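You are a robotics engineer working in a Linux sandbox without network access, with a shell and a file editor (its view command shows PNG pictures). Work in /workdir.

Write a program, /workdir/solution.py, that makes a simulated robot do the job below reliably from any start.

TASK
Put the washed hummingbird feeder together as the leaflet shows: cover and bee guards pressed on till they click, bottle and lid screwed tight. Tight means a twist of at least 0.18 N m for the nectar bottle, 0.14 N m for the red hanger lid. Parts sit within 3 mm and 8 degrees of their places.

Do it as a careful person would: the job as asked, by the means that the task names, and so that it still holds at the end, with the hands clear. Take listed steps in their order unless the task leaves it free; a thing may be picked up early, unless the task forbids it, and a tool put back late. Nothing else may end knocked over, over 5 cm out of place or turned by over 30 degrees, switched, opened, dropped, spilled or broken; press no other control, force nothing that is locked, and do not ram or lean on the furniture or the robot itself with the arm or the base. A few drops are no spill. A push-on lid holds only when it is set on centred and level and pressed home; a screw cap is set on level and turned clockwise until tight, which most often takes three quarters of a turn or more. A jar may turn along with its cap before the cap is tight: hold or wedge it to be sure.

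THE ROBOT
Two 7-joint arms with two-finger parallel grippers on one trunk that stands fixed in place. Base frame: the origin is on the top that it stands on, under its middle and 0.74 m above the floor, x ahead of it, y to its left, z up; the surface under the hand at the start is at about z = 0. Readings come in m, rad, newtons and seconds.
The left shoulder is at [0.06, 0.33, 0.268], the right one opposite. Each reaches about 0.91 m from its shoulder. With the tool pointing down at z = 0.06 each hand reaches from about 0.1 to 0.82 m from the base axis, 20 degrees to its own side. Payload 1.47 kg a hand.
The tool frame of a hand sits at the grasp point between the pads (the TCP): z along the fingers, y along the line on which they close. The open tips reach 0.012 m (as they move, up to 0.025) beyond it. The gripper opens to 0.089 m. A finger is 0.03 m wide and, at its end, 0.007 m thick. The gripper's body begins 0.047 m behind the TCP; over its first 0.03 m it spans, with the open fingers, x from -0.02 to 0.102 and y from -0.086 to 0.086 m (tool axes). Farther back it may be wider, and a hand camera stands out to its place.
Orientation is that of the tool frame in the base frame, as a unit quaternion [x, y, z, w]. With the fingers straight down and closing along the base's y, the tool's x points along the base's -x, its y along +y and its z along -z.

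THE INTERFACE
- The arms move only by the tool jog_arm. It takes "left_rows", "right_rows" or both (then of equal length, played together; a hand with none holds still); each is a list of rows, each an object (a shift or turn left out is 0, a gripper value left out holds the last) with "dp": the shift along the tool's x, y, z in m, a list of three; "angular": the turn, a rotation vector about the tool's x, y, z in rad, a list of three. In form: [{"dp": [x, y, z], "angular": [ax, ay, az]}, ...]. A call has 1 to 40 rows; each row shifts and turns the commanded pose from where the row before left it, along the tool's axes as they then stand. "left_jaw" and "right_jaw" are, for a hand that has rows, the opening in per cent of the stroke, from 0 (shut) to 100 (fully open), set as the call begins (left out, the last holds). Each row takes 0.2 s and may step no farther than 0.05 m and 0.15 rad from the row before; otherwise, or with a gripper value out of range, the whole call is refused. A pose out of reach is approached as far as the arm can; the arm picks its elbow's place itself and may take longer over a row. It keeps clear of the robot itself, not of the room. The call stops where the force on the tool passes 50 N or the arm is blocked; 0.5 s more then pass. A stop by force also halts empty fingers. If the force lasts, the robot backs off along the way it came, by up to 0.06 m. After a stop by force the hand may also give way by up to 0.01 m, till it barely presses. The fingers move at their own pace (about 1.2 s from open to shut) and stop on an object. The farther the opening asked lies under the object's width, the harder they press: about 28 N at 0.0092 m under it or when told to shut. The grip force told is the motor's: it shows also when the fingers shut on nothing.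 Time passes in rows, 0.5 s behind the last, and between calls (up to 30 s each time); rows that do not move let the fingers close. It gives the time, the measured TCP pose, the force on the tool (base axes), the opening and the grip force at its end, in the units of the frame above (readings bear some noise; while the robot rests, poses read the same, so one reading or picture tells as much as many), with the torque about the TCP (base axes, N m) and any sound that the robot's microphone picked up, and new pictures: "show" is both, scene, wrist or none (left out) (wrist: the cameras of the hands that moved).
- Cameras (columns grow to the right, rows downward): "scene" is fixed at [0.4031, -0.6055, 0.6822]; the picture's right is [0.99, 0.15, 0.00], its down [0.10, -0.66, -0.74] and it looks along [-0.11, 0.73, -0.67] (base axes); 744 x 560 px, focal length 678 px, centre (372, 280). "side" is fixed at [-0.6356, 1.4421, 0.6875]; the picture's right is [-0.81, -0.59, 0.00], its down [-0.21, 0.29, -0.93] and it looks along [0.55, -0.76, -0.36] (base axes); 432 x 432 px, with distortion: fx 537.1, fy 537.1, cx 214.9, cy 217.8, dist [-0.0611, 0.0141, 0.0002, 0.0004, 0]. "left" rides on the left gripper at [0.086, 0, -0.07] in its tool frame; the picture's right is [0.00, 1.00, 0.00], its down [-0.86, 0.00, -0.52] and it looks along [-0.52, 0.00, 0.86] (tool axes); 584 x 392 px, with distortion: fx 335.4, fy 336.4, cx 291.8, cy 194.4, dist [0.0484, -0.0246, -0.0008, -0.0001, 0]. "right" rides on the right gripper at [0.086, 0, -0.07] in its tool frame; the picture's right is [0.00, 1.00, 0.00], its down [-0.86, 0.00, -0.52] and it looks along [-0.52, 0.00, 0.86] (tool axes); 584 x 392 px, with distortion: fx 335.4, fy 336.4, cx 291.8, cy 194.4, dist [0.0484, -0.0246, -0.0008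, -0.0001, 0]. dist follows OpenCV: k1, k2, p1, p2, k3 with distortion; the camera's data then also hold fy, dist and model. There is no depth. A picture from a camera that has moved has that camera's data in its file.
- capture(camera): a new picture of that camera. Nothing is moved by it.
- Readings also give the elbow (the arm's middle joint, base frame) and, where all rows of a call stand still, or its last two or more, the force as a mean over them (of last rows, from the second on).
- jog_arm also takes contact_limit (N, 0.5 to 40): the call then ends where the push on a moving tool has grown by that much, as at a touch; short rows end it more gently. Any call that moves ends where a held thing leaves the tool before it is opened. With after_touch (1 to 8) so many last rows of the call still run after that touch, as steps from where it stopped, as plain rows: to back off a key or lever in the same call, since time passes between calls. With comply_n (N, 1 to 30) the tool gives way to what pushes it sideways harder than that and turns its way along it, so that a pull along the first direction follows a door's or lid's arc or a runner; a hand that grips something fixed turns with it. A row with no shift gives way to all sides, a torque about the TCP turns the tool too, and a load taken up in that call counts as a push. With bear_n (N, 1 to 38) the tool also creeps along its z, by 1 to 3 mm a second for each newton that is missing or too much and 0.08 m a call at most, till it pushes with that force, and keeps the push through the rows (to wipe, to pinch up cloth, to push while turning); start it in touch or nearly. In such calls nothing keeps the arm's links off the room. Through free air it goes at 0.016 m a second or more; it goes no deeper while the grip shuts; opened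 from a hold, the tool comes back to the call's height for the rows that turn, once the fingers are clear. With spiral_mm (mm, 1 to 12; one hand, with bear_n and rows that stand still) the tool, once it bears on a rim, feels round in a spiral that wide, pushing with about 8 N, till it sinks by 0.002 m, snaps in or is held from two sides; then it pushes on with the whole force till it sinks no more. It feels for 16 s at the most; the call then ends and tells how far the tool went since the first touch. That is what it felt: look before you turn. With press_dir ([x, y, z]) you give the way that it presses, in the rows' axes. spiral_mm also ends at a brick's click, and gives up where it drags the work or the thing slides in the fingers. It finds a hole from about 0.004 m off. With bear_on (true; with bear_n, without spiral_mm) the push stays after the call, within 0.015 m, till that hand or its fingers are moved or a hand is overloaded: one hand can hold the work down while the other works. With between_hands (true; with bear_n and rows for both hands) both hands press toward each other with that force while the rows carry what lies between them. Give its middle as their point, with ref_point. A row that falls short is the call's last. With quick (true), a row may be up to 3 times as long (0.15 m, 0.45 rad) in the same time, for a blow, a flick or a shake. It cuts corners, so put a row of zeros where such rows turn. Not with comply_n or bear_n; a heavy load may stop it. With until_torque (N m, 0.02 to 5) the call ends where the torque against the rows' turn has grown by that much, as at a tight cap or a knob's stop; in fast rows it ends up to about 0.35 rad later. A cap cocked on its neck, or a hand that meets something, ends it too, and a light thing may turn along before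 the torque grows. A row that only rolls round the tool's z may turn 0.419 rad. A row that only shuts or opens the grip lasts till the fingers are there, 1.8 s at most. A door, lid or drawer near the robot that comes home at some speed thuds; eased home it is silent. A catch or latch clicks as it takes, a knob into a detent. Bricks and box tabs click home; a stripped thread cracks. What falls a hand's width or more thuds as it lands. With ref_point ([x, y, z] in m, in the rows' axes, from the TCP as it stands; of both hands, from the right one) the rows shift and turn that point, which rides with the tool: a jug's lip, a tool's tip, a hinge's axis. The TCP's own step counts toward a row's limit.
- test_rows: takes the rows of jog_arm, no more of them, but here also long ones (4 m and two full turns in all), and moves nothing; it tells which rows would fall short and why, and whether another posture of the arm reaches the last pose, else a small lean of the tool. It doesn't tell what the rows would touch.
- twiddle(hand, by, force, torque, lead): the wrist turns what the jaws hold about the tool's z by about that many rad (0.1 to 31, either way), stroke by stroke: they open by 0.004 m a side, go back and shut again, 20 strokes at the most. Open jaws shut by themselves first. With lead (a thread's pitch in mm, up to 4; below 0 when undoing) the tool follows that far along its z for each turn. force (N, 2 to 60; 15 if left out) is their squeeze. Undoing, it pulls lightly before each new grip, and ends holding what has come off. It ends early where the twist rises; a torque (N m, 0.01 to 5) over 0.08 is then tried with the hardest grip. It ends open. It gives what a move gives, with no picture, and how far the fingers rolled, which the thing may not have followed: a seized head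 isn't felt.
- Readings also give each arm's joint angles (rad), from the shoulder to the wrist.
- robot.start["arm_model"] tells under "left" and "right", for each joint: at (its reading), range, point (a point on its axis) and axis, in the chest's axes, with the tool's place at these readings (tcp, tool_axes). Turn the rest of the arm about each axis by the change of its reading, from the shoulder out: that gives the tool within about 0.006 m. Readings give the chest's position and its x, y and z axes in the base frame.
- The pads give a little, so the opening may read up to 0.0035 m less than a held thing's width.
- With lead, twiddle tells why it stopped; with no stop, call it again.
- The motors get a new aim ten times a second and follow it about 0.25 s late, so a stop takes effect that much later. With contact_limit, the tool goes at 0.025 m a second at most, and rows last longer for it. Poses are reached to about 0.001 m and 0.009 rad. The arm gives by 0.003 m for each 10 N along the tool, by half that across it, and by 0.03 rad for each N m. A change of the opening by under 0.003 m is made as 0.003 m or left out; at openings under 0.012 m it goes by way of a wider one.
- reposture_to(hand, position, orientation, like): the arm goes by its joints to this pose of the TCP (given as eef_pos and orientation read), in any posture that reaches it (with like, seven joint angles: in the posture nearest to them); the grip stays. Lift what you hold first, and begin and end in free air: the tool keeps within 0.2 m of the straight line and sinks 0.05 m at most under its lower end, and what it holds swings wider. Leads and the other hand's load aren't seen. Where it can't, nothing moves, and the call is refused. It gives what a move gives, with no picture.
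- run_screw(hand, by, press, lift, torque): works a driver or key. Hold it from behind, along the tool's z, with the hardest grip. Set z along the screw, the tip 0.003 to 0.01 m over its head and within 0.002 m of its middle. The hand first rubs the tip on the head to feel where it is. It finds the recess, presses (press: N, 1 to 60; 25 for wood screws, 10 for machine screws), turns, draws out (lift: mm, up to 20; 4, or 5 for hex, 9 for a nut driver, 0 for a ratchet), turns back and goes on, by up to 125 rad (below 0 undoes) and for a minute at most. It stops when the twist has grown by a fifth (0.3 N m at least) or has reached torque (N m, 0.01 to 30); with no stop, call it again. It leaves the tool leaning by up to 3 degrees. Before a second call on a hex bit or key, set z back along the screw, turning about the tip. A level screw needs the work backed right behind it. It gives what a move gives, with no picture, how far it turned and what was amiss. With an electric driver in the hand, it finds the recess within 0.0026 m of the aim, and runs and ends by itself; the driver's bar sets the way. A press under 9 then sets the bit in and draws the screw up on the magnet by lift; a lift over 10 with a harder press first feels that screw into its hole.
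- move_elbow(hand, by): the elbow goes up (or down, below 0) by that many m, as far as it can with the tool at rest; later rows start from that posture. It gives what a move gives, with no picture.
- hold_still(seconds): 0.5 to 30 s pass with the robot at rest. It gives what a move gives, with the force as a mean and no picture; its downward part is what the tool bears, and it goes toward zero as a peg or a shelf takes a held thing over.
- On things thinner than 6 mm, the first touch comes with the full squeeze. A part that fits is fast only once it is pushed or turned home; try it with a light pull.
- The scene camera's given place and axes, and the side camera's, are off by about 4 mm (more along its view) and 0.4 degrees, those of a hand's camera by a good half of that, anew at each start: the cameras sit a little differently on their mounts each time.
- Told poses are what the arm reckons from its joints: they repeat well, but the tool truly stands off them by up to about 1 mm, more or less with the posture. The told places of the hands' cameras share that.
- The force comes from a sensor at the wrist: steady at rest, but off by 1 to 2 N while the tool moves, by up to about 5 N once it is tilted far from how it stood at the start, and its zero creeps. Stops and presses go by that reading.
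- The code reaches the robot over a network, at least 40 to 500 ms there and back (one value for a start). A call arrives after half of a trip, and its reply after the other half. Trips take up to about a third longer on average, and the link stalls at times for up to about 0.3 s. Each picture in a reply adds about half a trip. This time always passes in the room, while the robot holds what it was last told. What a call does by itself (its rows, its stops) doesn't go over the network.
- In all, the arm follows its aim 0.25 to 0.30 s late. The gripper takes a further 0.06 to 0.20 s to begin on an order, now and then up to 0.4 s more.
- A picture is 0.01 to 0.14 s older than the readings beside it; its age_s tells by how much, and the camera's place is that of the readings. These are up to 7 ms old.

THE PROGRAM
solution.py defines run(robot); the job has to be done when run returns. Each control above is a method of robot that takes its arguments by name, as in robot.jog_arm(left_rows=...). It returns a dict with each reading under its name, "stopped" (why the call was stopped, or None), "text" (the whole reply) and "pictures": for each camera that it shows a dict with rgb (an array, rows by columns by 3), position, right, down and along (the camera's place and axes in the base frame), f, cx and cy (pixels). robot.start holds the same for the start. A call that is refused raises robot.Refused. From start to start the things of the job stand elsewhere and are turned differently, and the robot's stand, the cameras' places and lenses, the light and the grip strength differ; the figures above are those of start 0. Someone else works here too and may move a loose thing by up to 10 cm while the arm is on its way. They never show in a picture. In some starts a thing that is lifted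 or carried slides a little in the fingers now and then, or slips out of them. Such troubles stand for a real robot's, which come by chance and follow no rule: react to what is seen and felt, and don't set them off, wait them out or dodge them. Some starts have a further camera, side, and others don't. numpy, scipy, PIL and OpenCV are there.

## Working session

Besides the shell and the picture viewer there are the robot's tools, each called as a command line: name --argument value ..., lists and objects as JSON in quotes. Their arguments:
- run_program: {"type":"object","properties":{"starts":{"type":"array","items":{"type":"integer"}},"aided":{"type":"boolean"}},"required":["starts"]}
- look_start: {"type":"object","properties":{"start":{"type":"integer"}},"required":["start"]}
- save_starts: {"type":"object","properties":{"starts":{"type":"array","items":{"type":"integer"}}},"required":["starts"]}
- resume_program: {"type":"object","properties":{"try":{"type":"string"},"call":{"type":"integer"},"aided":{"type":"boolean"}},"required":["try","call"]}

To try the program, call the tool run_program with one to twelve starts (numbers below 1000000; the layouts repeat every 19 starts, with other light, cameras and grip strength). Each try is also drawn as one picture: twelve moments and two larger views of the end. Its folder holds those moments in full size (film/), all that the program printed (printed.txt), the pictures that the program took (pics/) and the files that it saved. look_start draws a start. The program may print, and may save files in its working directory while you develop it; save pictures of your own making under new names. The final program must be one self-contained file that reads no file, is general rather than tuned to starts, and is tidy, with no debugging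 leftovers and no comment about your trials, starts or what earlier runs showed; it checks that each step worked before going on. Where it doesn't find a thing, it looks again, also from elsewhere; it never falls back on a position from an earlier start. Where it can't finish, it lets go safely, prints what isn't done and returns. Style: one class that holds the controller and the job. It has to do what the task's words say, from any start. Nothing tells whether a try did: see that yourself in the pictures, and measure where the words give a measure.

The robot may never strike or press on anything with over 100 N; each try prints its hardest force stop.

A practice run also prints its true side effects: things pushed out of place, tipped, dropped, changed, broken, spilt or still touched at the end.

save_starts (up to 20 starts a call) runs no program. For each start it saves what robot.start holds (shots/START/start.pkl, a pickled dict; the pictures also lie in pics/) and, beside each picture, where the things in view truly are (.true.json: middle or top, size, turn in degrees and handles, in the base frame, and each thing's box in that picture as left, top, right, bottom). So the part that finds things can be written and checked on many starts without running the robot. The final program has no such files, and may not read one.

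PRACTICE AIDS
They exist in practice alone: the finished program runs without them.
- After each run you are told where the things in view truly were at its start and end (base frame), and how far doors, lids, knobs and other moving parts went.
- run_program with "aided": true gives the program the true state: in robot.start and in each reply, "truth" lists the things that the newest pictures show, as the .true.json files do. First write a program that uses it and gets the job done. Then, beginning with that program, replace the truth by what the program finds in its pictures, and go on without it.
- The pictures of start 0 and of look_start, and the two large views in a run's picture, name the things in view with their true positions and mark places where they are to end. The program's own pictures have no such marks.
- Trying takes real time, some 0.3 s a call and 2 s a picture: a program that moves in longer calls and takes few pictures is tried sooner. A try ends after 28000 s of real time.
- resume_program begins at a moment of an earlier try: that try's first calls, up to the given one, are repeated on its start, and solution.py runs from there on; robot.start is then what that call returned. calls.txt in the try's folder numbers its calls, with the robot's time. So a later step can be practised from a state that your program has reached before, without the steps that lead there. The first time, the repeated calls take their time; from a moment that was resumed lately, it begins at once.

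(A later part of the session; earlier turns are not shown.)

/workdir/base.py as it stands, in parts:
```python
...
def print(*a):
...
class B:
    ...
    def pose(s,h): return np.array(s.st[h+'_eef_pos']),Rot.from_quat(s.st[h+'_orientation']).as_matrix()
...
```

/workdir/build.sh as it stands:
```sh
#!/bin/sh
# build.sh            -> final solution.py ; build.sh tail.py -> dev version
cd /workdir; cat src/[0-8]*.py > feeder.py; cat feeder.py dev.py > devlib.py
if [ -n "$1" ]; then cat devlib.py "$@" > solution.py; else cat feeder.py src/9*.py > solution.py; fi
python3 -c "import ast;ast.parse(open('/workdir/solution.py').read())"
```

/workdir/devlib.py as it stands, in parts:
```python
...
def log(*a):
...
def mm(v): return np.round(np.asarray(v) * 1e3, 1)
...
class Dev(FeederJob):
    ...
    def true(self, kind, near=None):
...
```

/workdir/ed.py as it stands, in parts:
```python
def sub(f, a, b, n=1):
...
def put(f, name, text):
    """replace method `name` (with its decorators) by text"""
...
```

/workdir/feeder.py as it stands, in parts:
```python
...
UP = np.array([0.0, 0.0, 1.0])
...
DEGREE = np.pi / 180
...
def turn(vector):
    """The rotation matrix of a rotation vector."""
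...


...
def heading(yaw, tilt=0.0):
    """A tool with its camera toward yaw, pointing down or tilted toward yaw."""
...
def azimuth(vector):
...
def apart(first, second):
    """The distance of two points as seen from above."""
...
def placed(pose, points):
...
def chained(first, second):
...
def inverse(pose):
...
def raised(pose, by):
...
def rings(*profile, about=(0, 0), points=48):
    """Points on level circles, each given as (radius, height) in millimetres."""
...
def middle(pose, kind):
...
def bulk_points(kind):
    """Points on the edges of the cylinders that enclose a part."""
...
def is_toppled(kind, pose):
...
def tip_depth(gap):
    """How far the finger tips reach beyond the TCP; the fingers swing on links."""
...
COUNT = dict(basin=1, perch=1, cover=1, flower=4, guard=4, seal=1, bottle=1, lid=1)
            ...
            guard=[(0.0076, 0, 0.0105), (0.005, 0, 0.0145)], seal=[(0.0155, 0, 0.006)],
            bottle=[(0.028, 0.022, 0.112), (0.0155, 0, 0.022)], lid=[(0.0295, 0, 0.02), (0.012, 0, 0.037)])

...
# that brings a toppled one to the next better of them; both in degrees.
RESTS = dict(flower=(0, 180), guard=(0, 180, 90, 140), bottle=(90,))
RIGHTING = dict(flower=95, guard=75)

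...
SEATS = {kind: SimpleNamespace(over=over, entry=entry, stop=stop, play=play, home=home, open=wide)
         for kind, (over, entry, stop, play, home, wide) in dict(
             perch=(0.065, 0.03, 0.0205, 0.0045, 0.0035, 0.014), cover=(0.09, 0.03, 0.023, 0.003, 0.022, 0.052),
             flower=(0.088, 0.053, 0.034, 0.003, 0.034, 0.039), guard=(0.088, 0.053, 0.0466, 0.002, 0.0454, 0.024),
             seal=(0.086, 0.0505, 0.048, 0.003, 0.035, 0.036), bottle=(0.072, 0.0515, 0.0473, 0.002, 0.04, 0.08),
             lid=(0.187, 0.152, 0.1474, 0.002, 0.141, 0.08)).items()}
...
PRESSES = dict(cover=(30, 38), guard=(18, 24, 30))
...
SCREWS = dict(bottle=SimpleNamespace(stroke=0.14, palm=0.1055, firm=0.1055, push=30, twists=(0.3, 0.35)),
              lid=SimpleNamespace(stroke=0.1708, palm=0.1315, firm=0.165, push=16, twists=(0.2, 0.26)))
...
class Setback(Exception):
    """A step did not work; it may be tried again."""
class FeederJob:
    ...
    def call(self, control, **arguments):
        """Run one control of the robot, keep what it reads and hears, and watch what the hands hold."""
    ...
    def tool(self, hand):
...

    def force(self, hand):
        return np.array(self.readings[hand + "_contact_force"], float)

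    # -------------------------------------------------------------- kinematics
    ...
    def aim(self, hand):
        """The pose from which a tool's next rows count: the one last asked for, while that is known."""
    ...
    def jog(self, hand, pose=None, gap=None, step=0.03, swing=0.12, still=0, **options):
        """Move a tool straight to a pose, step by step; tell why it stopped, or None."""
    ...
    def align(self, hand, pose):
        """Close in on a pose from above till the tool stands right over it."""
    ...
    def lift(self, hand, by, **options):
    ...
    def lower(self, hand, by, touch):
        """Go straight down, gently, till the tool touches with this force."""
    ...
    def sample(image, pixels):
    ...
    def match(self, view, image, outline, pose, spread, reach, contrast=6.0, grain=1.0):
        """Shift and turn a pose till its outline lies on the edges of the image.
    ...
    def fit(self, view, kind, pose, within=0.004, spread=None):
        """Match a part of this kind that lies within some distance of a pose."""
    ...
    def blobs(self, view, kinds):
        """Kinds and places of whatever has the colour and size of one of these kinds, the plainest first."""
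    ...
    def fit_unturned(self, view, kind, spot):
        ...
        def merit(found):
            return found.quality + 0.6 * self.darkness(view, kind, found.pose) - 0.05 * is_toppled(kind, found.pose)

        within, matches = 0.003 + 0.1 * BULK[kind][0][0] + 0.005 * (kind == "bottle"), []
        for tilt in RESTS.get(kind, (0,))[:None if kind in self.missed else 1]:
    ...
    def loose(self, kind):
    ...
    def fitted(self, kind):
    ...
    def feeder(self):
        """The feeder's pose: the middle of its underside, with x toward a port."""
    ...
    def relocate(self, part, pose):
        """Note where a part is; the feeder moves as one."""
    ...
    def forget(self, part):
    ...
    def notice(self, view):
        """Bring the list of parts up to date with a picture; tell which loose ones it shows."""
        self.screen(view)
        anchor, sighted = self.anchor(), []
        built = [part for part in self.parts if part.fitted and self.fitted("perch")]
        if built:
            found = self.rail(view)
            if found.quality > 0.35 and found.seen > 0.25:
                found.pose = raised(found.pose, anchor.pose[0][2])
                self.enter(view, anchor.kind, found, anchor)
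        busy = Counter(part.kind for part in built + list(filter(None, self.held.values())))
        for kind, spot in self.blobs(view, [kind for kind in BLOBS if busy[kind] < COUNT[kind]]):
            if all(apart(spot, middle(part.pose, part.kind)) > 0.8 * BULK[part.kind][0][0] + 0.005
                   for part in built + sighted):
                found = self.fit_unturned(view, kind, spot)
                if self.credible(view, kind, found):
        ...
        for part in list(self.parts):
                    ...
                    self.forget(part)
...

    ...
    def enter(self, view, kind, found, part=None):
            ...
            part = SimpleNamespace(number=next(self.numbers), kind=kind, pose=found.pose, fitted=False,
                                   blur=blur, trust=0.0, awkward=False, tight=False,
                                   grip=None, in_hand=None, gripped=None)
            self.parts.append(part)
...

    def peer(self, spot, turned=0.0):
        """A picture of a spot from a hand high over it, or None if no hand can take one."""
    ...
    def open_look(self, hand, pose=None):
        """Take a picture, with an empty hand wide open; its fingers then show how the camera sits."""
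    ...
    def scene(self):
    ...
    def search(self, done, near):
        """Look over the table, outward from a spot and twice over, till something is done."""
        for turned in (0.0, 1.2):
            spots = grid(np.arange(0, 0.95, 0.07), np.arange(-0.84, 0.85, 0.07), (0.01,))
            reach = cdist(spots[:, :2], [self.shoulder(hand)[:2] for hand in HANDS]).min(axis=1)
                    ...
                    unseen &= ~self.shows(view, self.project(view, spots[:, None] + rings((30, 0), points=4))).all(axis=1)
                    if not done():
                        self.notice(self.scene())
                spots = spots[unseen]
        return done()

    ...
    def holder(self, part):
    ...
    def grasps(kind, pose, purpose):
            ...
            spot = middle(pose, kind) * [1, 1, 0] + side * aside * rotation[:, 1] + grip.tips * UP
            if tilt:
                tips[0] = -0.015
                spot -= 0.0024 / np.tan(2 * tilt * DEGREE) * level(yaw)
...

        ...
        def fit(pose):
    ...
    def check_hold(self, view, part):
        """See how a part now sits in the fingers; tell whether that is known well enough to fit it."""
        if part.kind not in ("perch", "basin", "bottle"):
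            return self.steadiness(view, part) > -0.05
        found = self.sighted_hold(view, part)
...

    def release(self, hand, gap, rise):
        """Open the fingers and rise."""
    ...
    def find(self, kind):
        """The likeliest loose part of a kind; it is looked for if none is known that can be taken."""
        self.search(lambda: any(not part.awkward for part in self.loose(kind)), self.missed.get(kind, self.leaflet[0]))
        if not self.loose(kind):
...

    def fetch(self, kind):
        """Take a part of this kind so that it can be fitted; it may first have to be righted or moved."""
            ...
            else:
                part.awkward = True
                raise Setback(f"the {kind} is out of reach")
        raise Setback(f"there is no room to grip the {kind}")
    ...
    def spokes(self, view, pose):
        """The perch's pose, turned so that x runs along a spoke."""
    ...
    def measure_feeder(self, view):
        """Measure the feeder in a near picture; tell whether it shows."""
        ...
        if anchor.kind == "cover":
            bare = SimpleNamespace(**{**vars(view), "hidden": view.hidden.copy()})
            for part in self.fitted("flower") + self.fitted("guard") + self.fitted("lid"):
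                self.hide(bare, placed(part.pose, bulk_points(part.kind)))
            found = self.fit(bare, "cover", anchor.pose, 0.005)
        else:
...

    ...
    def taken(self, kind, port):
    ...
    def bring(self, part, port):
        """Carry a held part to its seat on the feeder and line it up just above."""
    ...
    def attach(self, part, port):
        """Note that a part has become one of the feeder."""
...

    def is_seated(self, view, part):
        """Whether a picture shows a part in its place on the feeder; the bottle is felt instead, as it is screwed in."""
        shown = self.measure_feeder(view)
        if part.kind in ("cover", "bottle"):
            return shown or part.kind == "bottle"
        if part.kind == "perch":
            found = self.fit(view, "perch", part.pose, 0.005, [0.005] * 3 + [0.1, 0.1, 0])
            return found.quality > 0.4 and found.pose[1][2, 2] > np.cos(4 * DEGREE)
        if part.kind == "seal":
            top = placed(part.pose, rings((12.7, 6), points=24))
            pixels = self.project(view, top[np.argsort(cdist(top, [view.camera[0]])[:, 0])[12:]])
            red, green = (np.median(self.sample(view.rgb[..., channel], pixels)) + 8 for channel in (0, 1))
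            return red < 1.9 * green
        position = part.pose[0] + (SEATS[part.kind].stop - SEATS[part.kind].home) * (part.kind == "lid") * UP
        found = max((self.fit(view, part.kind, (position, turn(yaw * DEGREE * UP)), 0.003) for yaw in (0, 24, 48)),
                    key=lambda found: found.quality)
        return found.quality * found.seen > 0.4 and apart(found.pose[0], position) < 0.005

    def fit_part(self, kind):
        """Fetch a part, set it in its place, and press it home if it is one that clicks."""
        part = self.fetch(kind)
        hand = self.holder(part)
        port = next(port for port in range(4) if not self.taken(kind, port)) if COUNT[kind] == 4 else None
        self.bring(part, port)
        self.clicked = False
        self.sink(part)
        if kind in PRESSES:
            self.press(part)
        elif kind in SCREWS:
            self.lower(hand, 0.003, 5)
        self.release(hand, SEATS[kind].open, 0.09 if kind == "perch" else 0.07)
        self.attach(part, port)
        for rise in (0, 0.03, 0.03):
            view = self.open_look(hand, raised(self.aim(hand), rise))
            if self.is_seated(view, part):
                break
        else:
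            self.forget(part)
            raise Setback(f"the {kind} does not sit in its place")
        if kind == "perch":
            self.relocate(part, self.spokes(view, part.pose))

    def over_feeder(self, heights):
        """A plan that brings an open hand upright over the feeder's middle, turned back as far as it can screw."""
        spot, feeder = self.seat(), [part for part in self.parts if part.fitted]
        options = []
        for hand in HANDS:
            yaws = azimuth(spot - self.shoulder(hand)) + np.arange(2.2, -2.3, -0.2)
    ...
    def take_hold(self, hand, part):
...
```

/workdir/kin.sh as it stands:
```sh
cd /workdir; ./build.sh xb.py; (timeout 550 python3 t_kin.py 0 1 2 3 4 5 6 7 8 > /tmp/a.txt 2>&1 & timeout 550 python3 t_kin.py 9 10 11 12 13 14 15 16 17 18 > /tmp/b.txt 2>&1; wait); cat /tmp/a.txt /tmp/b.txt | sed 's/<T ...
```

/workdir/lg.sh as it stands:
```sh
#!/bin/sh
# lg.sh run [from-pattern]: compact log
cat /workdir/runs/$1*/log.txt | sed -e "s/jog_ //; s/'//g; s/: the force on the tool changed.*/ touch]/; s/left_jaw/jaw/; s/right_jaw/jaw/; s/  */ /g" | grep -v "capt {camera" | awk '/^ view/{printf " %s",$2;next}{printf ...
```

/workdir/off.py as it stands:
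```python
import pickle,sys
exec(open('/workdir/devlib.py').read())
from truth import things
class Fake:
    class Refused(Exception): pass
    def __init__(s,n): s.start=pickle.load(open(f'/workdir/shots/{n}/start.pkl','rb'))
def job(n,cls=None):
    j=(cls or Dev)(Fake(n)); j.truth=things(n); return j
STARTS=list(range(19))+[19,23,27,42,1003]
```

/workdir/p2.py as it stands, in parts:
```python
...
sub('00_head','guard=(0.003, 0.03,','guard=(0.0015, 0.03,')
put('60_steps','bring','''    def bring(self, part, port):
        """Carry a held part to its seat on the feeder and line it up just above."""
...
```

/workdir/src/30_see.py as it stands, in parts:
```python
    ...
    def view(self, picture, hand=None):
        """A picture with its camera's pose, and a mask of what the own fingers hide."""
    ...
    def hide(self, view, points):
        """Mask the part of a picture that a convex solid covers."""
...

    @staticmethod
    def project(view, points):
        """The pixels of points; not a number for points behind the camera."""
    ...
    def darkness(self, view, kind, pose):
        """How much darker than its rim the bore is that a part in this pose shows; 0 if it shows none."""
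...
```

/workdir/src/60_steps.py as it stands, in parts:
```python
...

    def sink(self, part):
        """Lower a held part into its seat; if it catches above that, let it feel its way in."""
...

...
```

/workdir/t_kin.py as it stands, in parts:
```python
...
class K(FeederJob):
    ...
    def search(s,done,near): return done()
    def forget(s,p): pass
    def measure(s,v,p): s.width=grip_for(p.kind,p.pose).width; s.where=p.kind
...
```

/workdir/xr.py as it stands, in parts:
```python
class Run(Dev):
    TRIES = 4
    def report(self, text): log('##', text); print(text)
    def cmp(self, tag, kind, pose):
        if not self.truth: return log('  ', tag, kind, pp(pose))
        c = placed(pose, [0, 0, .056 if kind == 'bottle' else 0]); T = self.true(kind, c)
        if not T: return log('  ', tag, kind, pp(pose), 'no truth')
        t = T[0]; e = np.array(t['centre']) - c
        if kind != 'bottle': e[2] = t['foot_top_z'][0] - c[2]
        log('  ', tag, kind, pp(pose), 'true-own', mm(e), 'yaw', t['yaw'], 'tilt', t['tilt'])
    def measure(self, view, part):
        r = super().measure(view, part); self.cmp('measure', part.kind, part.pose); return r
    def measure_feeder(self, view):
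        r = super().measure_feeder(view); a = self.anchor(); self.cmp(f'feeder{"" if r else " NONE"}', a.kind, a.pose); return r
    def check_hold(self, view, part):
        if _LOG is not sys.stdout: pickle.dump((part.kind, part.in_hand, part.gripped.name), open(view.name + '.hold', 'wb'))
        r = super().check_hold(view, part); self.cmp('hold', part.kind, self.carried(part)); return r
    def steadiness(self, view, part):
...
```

```bash
cd /workdir; python3 - <<'E'
from ed import *
sub('00_head','lid=[(0.0295, 0, 0.02), (0.012, 0, 0.037)])','lid=[(0.0295, 0, 0.015), (0.012, 0, 0.028), (0.001, 0, 0.037)])')
sub('00_head','guard=(0, 180, 90, 140), bottle=(90,))','guard=(0, 180, 90, 140), bottle=(90,), lid=(0, 143, 90))')
sub('00_head','RIGHTING = dict(flower=95, guard=75)','RIGHTING = dict(flower=95, guard=75, lid=90)')
sub('40_find','''            return found.quality + 0.6 * self.darkness(view, kind, found.pose) - 0.05 * is_toppled(kind, found.pose)

''','''            return found.quality + 0.6 * self.darkness(view, kind, found.pose) - doubt * is_toppled(kind, found.pose)

        doubt = max(np.linalg.norm(spot - view.camera[0]) - 0.15, 0.05)
''')
sub('50_hold','''            if tilt:
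                tips[0] = -0.015''','''            if kind == "lid" and is_toppled(kind, pose):
                spot, tips = middle(pose, kind), [0, 0, 0.008]
            elif tilt:
                tips[0] = -0.015''')
sub('50_hold','''                part.awkward = True
''','''                part.awkward += 1
                if view := self.peer(part.pose[0]):
                    self.notice(view)
''')
sub('50_hold','any(not part.awkward for part in self.loose(kind))','any(part.awkward < 2 for part in self.loose(kind))')
sub('40_find','awkward=False','awkward=0')
sub('40_find','''        for turned in (0.0, 1.2):
''','''        if not done():
            self.notice(self.scene())
        for turned in (0.0, 1.2):
''')
sub('40_find','''        busy = Counter(part.kind for part in built + list(filter(None, self.held.values())))
        for kind, spot in self.blobs(view, [''','''        busy = Counter(part.kind for part in built + list(filter(None, self.held.values())))
        for kind, spot in self.blobs(self.without(view, built), [''')
sub('30_see','''    @staticmethod
    def project(''','''    def without(self, view, parts):
        """A picture with these parts masked as well."""
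        bare = SimpleNamespace(**{**vars(view), "hidden": view.hidden.copy()})
        for part in parts:
            self.hide(bare, placed(part.pose, bulk_points(part.kind)))
        return bare

    @staticmethod
    def project(''')
sub('60_steps','''            bare = SimpleNamespace(**{**vars(view), "hidden": view.hidden.copy()})
            for part in self.fitted("flower") + self.fitted("guard") + self.fitted("lid"):
                self.hide(bare, placed(part.pose, bulk_points(part.kind)))
''','''            bare = self.without(view, self.fitted("flower") + self.fitted("guard") + self.fitted("lid"))
''')
s=open('xr.py').read()
s=s.replace('''    def report(self, text): log('##', text); print(text)
''','''    def report(self, text):
        log('##', text); print(text)
        if _LOG is not sys.stdout:
            d = {k: v for k, v in vars(self).items() if k not in ('robot', 'numbers')}; d['readings'] = {k: v for k, v in self.readings.items() if k != 'pictures'}
            G = [(p, p.gripped) for p in self.parts]
            for p, g in G: p.gripped = None
            pickle.dump(d, open(f'state{self.n:03d}.pkl', 'wb'))
            for p, g in G: p.gripped = g
    def enter(self, view, kind, found, part=None):
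        n = len(self.parts); p = super().enter(view, kind, found, part)
        if len(self.parts) > n and self.truth:
            c = middle(found.pose, kind); e = min([apart(t['centre'], c) for t in self.true(kind)] + [9])
            log('   NEW', 'FALSE' if e > .025 else 'true', kind, view.name, view.hand, mm(c), f'q{found.quality:.2f} s{found.seen:.2f} c{found.contrast:.0f} blur{p.blur*1e3:.0f}')
        return p
''')
s=s.replace("TRIES = 4","TRIES = 5")
open('xr.py','w').write(s)
s=open('off.py').read()
s+='''
def state(path,cls=None):
    d=pickle.load(open(path,'rb')); j=job(0,cls); vars(j).update(d); j.numbers=count(1000); return j
'''
open('off.py','w').write(s)
E
grep -n "spread = \[0.02" src/30_see.py; grep -n "kind in RESTS" src/*.py; for s in 12 13 101 109; do grep -h "perch\|cover" runs/025_start$s/printed.txt | head -3; done; python3 - <<'E'
import pickle,glob
for d in sorted(glob.glob('/workdir/runs/025_*')):
    L=open(d+'/log.txt').read(); out=[]
    import re
    for tag in ('attach cover','attach bottle','measure lid'):
        if tag in L:
            n=re.findall(r'view (v\d+)',L[:L.index(tag)])[-1]; 
            for k in range(int(n[1:]),int(n[1:])+4):
                T=pickle.load(open(f'{d}/v{k:03d}.pkl','rb'))['truth']; y={t['name'].split()[-1] if 'perch' not in t['name'] else 'perch':t['yaw'] for t in T if any(w in t['name'] for w in('perch','basin'))}
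                if len(y)==3 and k>int(n[1:]): out.append(((y['cover']-y['perch']+45)%90-45,(y['cover']-y['basin']+45)%90-45)); break
    print(d[-9:],out)
E
```

```text
160:            spread = [0.02, 0.02, 0, 0, 0, 0.5 if kind in RESTS else 0]
src/30_see.py:160:            spread = [0.02, 0.02, 0, 0, 0, 0.5 if kind in RESTS else 0]
src/40_find.py:194:            self.relocate(part, (found.pose[0], found.pose[1] if kind in RESTS else part.pose[1]))
Setback in placing cover 1 of 1: the cover has moved
Setback in placing cover 1 of 1: the cover is no longer where it was
5_start10 [(-1.0, 17.0)]
_start101 [(0.0, -18.0), (0.0, -18.0), (-3.0, -21.0)]
_start102 [(-2.0, -19.0)]
_start103 [(0.0, -7.0), (0.0, -7.0), (-1.0, -9.0)]
_start104 [(0.0, 16.0), (0.0, 17.0), (-1.0, 16.0)]
_start109 [(-1.0, -7.0), (-1.0, -6.0), (-1.0, -7.0)]
5_start12 [(1.0, -21.0), (1.0, -22.0), (0.0, -23.0)]
5_start13 [(-2.0, 38.0), (-2.0, 38.0), (-3.0, 37.0)]
5_start16 [(0.0, -13.0), (0.0, -13.0), (-1.0, -15.0)]
5_start18 [(4.0, -9.0)]
```

```bash
cd /workdir; python3 - <<'E'
import re,glob,collections,numpy as np
W=collections.defaultdict(list)
for d in sorted(glob.glob('runs/025_*')):
    L=open(d+'/log.txt').read().split('\n'); last=None; pre=None; kind=None
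    for i,l in enumerate(L):
        m=re.search(r'F\[(.*?)\]',l)
        if m: last=float(m[1].split(',')[2])
        m=re.match(r'\s+measure (\w+)',l)
        if m: pre=last; kind=m[1]
        m=re.match(r'\s+hold (\w+)',l)
        if m and kind==m[1]: W[kind].append(round(pre-last,1)); kind=None
for k,v in W.items(): print(k,v[:16])
E
```

```text
basin [0.8, 1.3, 1.0, 0.6]
perch [0.4, 0.3, 0.7, -0.1, 0.2, 0.1, 0.7, 0.6, 0.3, 0.4]
cover [0.8, 0.3, 0.5, 0.8, 1.0, 1.0, 0.6, 1.3, 0.7, 0.7, 0.8]
flower [0.3, 0.1, -0.3, 0.2, 0.0, 0.3, 0.2, 0.0, 0.2, 0.0, -0.3, 0.4, -0.2, 0.1, 0.1, 0.0]
guard [-0.1, 0.2, 0.1, 0.0, 0.2, 0.4, -0.4, 0.0, 0.2, 0.2, -0.3, 0.1, 0.0, 0.2, 0.0, 0.0]
seal [0.2, -0.2, 0.1, -0.2, -0.1, 0.0, 0.1, 0.1, -0.4, 0.2, 0.0, 0.2, 0.7]
bottle [1.2, 0.9, 3.2, 3.2, 1.6, 0.9, 0.5, 0.9, 0.8, 0.7, 0.7, 1.2, 0.9, 1.0]
lid [0.2, 0.2, 0.5, 0.7, 0.0, 0.2, 0.2, 0.5, -0.1, 0.6, 0.3, 0.2, -0.2, 0.3, 0.4, 0.1]
```

```bash
cd /workdir; python3 - <<'E'
from ed import *
sub('10_arm','''    def force(self, hand):
        return np.array(self.readings[hand + "_contact_force"], float)
''','''    def weigh(self, hand):
        """The weight that a resting tool bears, as far as the sensor's zero is true."""
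        return -self.call("hold_still", seconds=1.0)[hand + "_contact_force"][2]
''')
put('60_steps','sink','''
    def is_fast(self, hand, weight):
        """Try a held part of this weight with a light pull; if the feeder comes up with it, that is set down again."""
        self.lift(hand, 0.02, step=0.004)
        if self.weigh(hand) < weight + 0.7:
            return False
        self.lower(hand, 0.025, 4)
        return True

    def sink(self, part, weight):
        """Lower a held part into its seat; if it catches above that, let it feel its way in."""
        hand, seat = self.holder(part), SEATS[part.kind]
        for feeling in (None, None, dict(bear_n=5), dict(bear_n=8, spiral_mm=3)):
            if feeling:
                self.jog(hand, still=8, press_dir=(-UP @ self.tool(hand)[1]).tolist(), **feeling)
            if self.height(part) > seat.stop + seat.play:
                self.lower(hand, self.height(part) - seat.stop + 0.003, 2.5)
            if self.height(part) <= seat.stop + seat.play:
                return
        if not self.is_fast(hand, weight):
            raise Setback(f"the {part.kind} does not go into its place")
''')
put('60_steps','press','''
    def press(self, hand, part, weight):
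        """Grip a seated part anew, higher up, and press it down harder and harder, till it has clicked and stays so."""
        grip, seat = part.grip, SEATS[part.kind]
        height = seat.stop + grip.tips + 0.002 + tip_depth(grip.width)
        for rounds in count():
            position, rotation = self.tool(hand)
            hold = np.r_[position[:2], height], heading(azimuth(rotation[:, 0]))
            self.jog(hand, gap=seat.open)
            if self.clicked:
                return
            self.jog(hand, raised(hold, 0.014), step=0.015)
            self.align(hand, raised(hold, 0.002))
            self.jog(hand, hold, still=1)
            self.take_hold(hand, part)
            if rounds == 4:
                break
            for force in PRESSES[part.kind]:
                if not self.clicked:
                    self.jog(hand, still=8, bear_n=force)
        part.in_hand = chained(inverse(hold), (np.r_[position[:2], seat.stop], part.pose[1]))
        if not self.is_fast(hand, weight):
            self.held[hand], part.fitted = part, False
            raise Setback(f"the {part.kind} does not click")
        self.jog(hand, gap=seat.open)
''')
put('60_steps','is_seated','''
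    def is_seated(self, view, part):
        """Whether a picture shows a part in its place on the feeder."""
        shown = self.measure_feeder(view)
        if part.kind == "cover":
            return shown
        if part.kind == "perch":
            found = self.fit(view, "perch", part.pose, 0.005, [0.005] * 3 + [0.1, 0.1, 0])
            return found.quality > 0.4 and found.pose[1][2, 2] > np.cos(4 * DEGREE)
        if part.kind == "seal":
            top = placed(part.pose, rings((12.7, 6), points=24))
            pixels = self.project(view, top[np.argsort(cdist(top, [view.camera[0]])[:, 0])[12:]])
            red, green = (np.median(self.sample(view.rgb[..., channel], pixels)) + 8 for channel in (0, 1))
            return red < 1.9 * green
        found = max((self.fit(view, part.kind, (part.pose[0], turn(yaw * DEGREE * UP)), 0.003) for yaw in (0, 24, 48)),
                    key=lambda found: found.quality)
        return found.quality * found.seen > 0.4 and apart(found.pose[0], part.pose[0]) < 0.005

    def check_seat(self, hand, part):
        """Rise and see that a part sits in its place; one that is screwed is felt instead, as that is done."""
        height = SEATS[part.kind].stop + (0.09 if part.kind == "perch" else 0.07)
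        self.lift(hand, max(height - part.in_hand[0] @ self.tool(hand)[1][2] - self.tool(hand)[0][2], 0), step=0.015)
        if part.kind not in SCREWS and not any(
                self.is_seated(self.open_look(hand, raised(self.aim(hand), rise)), part) for rise in (0, 0.03, 0.03)):
            self.forget(part)
            raise Setback(f"the {part.kind} does not sit in its place")
''')
put('60_steps','fit_part','''
    def fit_part(self, kind):
        """Fetch a part, set it in its place, and press it home if it is one that clicks."""
        part = self.fetch(kind)
        hand, weight, self.clicked = self.holder(part), None, False
        port = next(port for port in range(4) if not self.taken(kind, port)) if COUNT[kind] == 4 else None
        try:
            self.bring(part, port)
            weight = self.weigh(hand)
            self.sink(part, weight)
            if kind in SCREWS:
                self.lower(hand, 0.003, 5)
            self.release(hand, SEATS[kind].open)
            self.attach(part, port)
        except Setback:
            # A part that slips out right over its seat may well have dropped into it.
            if part in self.parts or apart(self.missed[kind], self.seat(port)) > 0.015:
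                raise
            self.parts.append(part)
            self.attach(part, port)
            self.check_seat(hand, part)
            weight = self.weigh(hand) + 0.6 * (kind == "cover")
            self.jog(hand, (np.r_[self.seat(port)[:2], self.tool(hand)[0][2]], self.tool(hand)[1]))
        if kind in PRESSES:
            self.press(hand, part, weight)
        view = self.check_seat(hand, part)
        if kind == "perch":
            self.relocate(part, self.spokes(view, part.pose))
''')
E
grep -n "release(\|doubts\|self.force" src/*.py
```

```text
src/10_arm.py:21:        self.doubts = []
src/50_hold.py:159:    def release(self, hand, gap, rise):
src/50_hold.py:204:        self.release(hand, grip.open, grip.over)
src/60_steps.py:190:            self.release(hand, SEATS[kind].open)
src/60_steps.py:277:        self.release(hand, 0.08, 0.24 - self.tool(hand)[0][2])
src/60_steps.py:303:                self.release(hand, part.grip.open, 0.1)
src/60_steps.py:331:        for doubt in self.doubts:
```

```bash
cd /workdir; python3 - <<'E'
from ed import *
put('10_arm','weigh','''
    def load(self, hand):
        """The weight that a resting tool bears, but for the sensor's zero."""
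        return -self.readings[hand + "_contact_force"][2]
''')
sub('10_arm','''        self.doubts = []
''','')
sub('60_steps','''        for doubt in self.doubts:
            self.report(f"Not sure: {doubt}")
''','')
put('60_steps','is_fast','''
    def is_fast(self, hand, part):
        """Try a part with a light pull; if the feeder comes up with it, that is set down again."""
        self.lift(hand, 0.02, step=0.004, still=6)
        if self.load(hand) < part.load + 0.7:
            return False
        self.lower(hand, 0.025, 4)
        return True
''')
sub('60_steps','def sink(self, part, weight):','def sink(self, part):')
sub('60_steps','if not self.is_fast(hand, weight):','if not self.is_fast(hand, part):',0)
sub('60_steps','def press(self, hand, part, weight):','def press(self, hand, part):')
put('60_steps','check_seat','''
    def check_seat(self, hand, part):
        """Rise and see that a part sits in its place; one that is screwed is felt instead, as that is done."""
        height = SEATS[part.kind].stop + inverse(part.in_hand)[0][2] + (0.09 if part.kind == "perch" else 0.07)
        self.lift(hand, height - self.tool(hand)[0][2], step=0.015)
        if part.kind in SCREWS:
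            return
        for rise in (0, 0.03, 0.03):
            view = self.open_look(hand, raised(self.aim(hand), rise))
            if self.is_seated(view, part):
                if part.kind == "perch":
                    self.relocate(part, self.spokes(view, part.pose))
                return
        self.forget(part)
        raise Setback(f"the {part.kind} does not sit in its place")
''')
put('60_steps','fit_part','''
    def fit_part(self, kind):
        """Fetch a part, set it in its place, and press it home if it is one that clicks."""
        part = self.fetch(kind)
        hand, self.clicked = self.holder(part), False
        port = next(port for port in range(4) if not self.taken(kind, port)) if COUNT[kind] == 4 else None
        try:
            self.bring(part, port)
            self.sink(part)
            if kind in SCREWS:
                self.lower(hand, 0.003, 5)
            self.release(hand, SEATS[kind].open)
            self.attach(part, port)
        except Setback:
            # A part that slips out right over its seat may well have dropped into it.
            if part in self.parts or apart(self.missed[kind], self.seat(port)) > 0.015:
                raise
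            self.parts.append(part)
            self.attach(part, port)
            self.jog(hand, gap=SEATS[kind].open)
            self.check_seat(hand, part)
            self.jog(hand, (np.r_[self.seat(port)[:2], self.tool(hand)[0][2]], self.tool(hand)[1]))
        if kind in PRESSES:
            self.press(hand, part)
        self.check_seat(hand, part)
''')
put('50_hold','release','''
    def release(self, hand, gap):
        part, self.held[hand] = self.held[hand], None
        part.pose = chained(self.tool(hand), part.in_hand)
        self.jog(hand, gap=gap)
''')
sub('50_hold','''        self.release(hand, grip.open, grip.over)
''','''        self.release(hand, grip.open)
        self.lift(hand, grip.over, step=0.015)
''')
sub('60_steps','''        self.release(hand, 0.08, 0.24 - self.tool(hand)[0][2])
''','''        self.jog(hand, gap=0.08)
        self.lift(hand, 0.24 - self.tool(hand)[0][2], step=0.015)
''')
sub('60_steps','''                self.release(hand, part.grip.open, 0.1)
''','''                self.release(hand, part.grip.open)
                self.lift(hand, 0.1, step=0.015)
''')
sub('50_hold','''        if part.kind not in ("perch", "basin", "bottle"):
            return self.steadiness''','''        part.load = self.load(view.hand)
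        if part.kind not in ("perch", "basin", "bottle"):
            return self.steadiness''')
sub('40_find','grip=None, in_hand=None, gripped=None)','grip=None, in_hand=None, gripped=None, load=0.0)')
E
sed -n '/def press/,/def attach/p' src/60_steps.py; W=200 ./lg.sh 025_start104 | awk '/attach bottle/{f=1} f' | grep -E "bear_n: 30|contact_limit: 3" | cut -c1-200
```

```text
    def press(self, hand, part):
        """Grip a seated part anew, higher up, and press it down harder and harder, till it has clicked and stays so."""
        grip, seat = part.grip, SEATS[part.kind]
        height = seat.stop + grip.tips + 0.002 + tip_depth(grip.width)
        for rounds in count():
            position, rotation = self.tool(hand)
            hold = np.r_[position[:2], height], heading(azimuth(rotation[:, 0]))
            self.jog(hand, gap=seat.open)
            if self.clicked:
                return
            self.jog(hand, raised(hold, 0.014), step=0.015)
            self.align(hand, raised(hold, 0.002))
            self.jog(hand, hold, still=1)
            self.take_hold(hand, part)
            if rounds == 4:
                break
            for force in PRESSES[part.kind]:
                if not self.clicked:
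                    self.jog(hand, still=8, bear_n=force)
        part.in_hand = chained(inverse(hold), (np.r_[position[:2], seat.stop], part.pose[1]))
        if not self.is_fast(hand, part):
            self.held[hand], part.fitted = part, False
            raise Setback(f"the {part.kind} does not click")
        self.jog(hand, gap=seat.open)

    def attach(self, part, port):
345 t755 {contact_limit: 3} r [497.8 25.8 105.6] yaw-244 z[-0.2 -0.3] F[-0.4, -0.6, 0.4] T[0.06, -0.01, 0.02] gap75.2/0.1 ["stopped in row 17 (right hand) touch]
348 t760 {bear_n: 30, bear_on: True} r [500.4 27.5 105.8] yaw-244 z[-0. -0.3] F[-6.7, -5.6, 28.8] T[-0.4, 0.56, 0.02] gap57.5/26.6 
349 t763 {bear_n: 30, until_torque: 0.3} r [500.7 27.8 105.9] yaw-249 z[-0.1 -0.2] F[-0.8, -1.0, 0.2] T[0.07, -0.04, 0.02] gap57.5/26.6 [stopped in row 6 (right hand): the torque grew by the amount as
351 t767 {bear_n: 30, bear_on: True} r [503.8 30.3 105.7] yaw-249 z[-0. -0.3] F[-7.6, -6.5, 30.4] T[-0.38, 0.64, 0.01] gap57.5/26.5 
352 t768 {bear_n: 30, until_torque: 0.35} r [504.1 30.3 105.8] yaw-250 z[-0. -0.3] F[-1.2, -1.5, 0.9] T[0.09, 0.0, 0.03] gap57.5/26.2 [stopped in row 3 (right hand): the torque grew by the amount aske
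377 t817 {contact_limit: 3} l [380.4 120. 21.8] yaw60 z[0. 0.] F[-0.8, 0.2, 0.5] T[-0.06, -0.09, 0.01] gap58.0/27.4 ["stopped in row 13 (left hand) touch]
456 t992 {contact_limit: 3} l [380.3 140.1 21.9] yaw30 z[-0.3 -0.2] F[-0.1, 0.2, 0.3] T[-0.03, -0.04, 0.0] gap58.0/27.6 ["stopped in row 13 (left hand) touch]
535 t1170 {contact_limit: 3} l [380.6 140.1 22. ] yaw30 z[0.1 0. ] F[-0.6, 0.1, 0.1] T[-0.01, -0.12, 0.0] gap58.0/27.3 ["stopped in row 13 (left hand) touch]
614 t1347 {contact_limit: 3} l [380. 139.4 22.3] yaw30 z[ 0.4 -0. ] F[-0.5, 0.4, 0.1] T[0.0, -0.09, 0.02] gap58.0/27.2 ["stopped in row 13 (left hand) touch]
```

```bash
cd /workdir; sed -i 's/awkward=False/awkward=0/; s/    def forget(s,p): pass/    def forget(s,p): pass\n    def notice(s,v): return []/' t_kin.py; TOP=1 sh kin.sh | cut -c1-260
```

```text
0 13s hops98 (-0.01, 'other', 'guard') peL coL flL[r55] >0 flL flL[r55] >0 flL flL flL guL[r45] >90 guL[r55] >90 guR[r45] >0 guR guR[r55] >0 guR guR guR seR boR liL[r55] >0 liL OK
1 11s hops92 (0.015, 'leaf', 'guard') baL > peL coR flL flL[r55] >0 flL flL[r55] >0 flL flL[r55] >0 flL guL guL guL[r55] >90 guL[r45] >0 guL guL[r55] >90 guL[r55] >0 guL seL boR liR[r55] >0 liR OK
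2 19s hops101 (-0.016, 'other', 'bottle') peL coL flL[r55] >0 flL flL flL[r55] >0 flL flL guL guL[r45] >90 guL[r55] >0 guL guR[r55] >0 guL guL[r55] >90 guL[r45] >0 guL seL boR[m0] > boL <Setback in placing bottle 1 of 1: the left hand cannot bring the bottle t
3 14s hops113 (0.011, 'other', 'flower') peL coL flR[r55] >0 flL flL flL[r55] >0 flL flL[r55] >0 flL guL[r55] >90 guL[r55] >90 guL[r45] >0 guL guL[r55] >90 guL[r45] >0 guL guL[r55] >0 guL guL seL boL liR[r55] >0 liL OK
4 15s hops97 (0.014, 'leaf', 'guard') baR > peL coR[m33] > coR flR[r55] >0 flL flL flL[r55] >0 flL flR[r55] >0 flR guR[r55] >90 guL[r45] >0 guL guL guL guL[r55] >0 guL seL boR liL[m33] >0 liL OK
5 10s hops95 (-0.001, 'other', 'guard') peL coL flL flL[r55] >0 flL flR[r55] >0 flR flL guL[r55] >90 guL[r45] >0 guL guL guL[r55] >90 guL[r55] >0 guL guL seL boL[m0] > boL liL OK
6 17s hops94 (-0.003, 'other', 'flower') peL coL flR[r55] >0 flR flR flL flR[r55] >0 flR guL[r45] >0 guL guL guL[r55] >0 guL guL[r55] >90 guL[r55] >0 guL seR[m22] > seR boR liR OK
7 12s hops106 (0.009, 'leaf', 'guard') peR coR flL[r55] >0 flL flL flL flL guL[r55] >90 guL[r55] >0 guL guR[r45] >90 guR[r55] >0 guR guR guR[r55] >90 guR[r55] >0 guR seR boR liR[r55] >90 liR[r45] >0 liR OK
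8 15s hops120 (0.015, 'leaf', 'guard') peL coL flR[m0] >0 flL[r55] >0 flL flL flL[r55] >0 flL flL[r55] >0 flL guL[m0] >90 guL[r45] >0 guL[r55] >90 guL guL[r55] >0 guL guL[r55] >0 guL guL[m0] >140 guL[r45] >90 guL[r45] >0 guL seL boR[m0] > boL liR[r55] >90 liR[
9 14s hops102 (0.012, 'leaf', 'guard') peL coR flR flR flR flR[r55] >0 flR guL guR guL guL[m22] >140 guL[r55] >90 guL[r55] >0 guL seR boR[m0] > boR liL[m0] >143 liL[r45] >90 liL[r55] >0 liL OK
10 11s hops102 (0.022, 'leaf', 'guard') baL > peL coR flR[r55] >0 flR flL[r55] >0 flL flL flL[r55] >0 flL guL guL[r45] >90 guL[r45] >0 guL guL[r55] >90 guL[r45] >0 guL guL seL boR liR OK
11 14s hops117 (0.007, 'leaf', 'flower') peL[m0] > peR coR flR flL[r55] >0 flR flL[m0] >0 flR flL[r55] >0 flR guR guR guR[r55] >90 guR[r55] >0 guR guR[m12] >140 guR[r45] >90 guR[r45] >0 guR seR boR liR[r55] >90 liR[r55] >0 liR OK
12 15s hops118 (0.008, 'stand', 'guard') baL > peL coL flL[r55] >0 flL[r55] >0 flL flL flL[r55] >0 flL flL guL[r55] >0 guL[r55] >90 guL guR[r55] >0 guL guL[r55] >90 guL[r45] >0 guL guL[m0] >90 guL[r55] >0 guL seL[m55] > seL boL[m0] > boL liL OK
13 18s hops111 (-0.003, 'other', 'flower') peL coL flL flR flR[r55] >0 flR flR guR guL[m0] >140 guL[r45] >90 guL[r55] >0 guL guL[r55] >90 guR[r45] >0 guR guL[m33] >0 guL seL[m22] > seL boR liR[m0] >143 liR[r55] >90 liR[r55] >0 liR OK
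14 31s hops120 (0.006, 'other', 'flower') peL coL flL flL flL[r55] >0 flL flR[m55] >0 flR guR guR[r55] >90 guR[r55] >0 guR guL[m0] >140 guL[r45] >90 guL[r55] >0 guL guL[m0] >140 guL[r45] >90 guL[r55] >0 guL seR[m12] > seR boL liL[m0] >90 liL[r55] >0 liL OK
15 14s hops99 (0.0, 'leaf', '') peL[m22] > peL coL flL[r55] >0 flR flL flL flR[r55] >0 flR guR guR[r55] >90 guL guL[r55] >0 guL guL seL boR liR[r55] >0 liR OK
16 11s hops91 (0.011, 'leaf', 'flower') baL > peL coR[m0] > coL flL[r55] >0 flL flL[r55] >0 flL[r55] >0 flL flL flL guL guL guL[r55] >90 guL[r45] >0 guL guL[r55] >90 guL[r55] >0 guL seL boL liL OK
17 9s hops78 (0.013, 'leaf', 'guard') peL coL flL[r55] >0 flL flL[r55] >0 flL flL[r55] >0 flL flL guL guL guL[r55] >0 guL guR[r55] >0 guR seR boR liL OK
18 16s hops94 (0.005, 'stand', 'guard') baL > peL coL flL[r55] >0 flL flL[r55] >0 flL flL flL[r55] >0 flL guL[r45] >0 guL guL guL[m55] >0 guL guR[r55] >90 guL[r55] >0 guR seR boR liR OK
```

```bash
cd /workdir; grep -h "^2 " /tmp/a.txt | cut -c180-900; ./build.sh xr.py
```

```text
 > boL <Setback in placing bottle 1 of 1: the left hand cannot bring the bottle to its place> > boL liL <The feeder is put together.>
```

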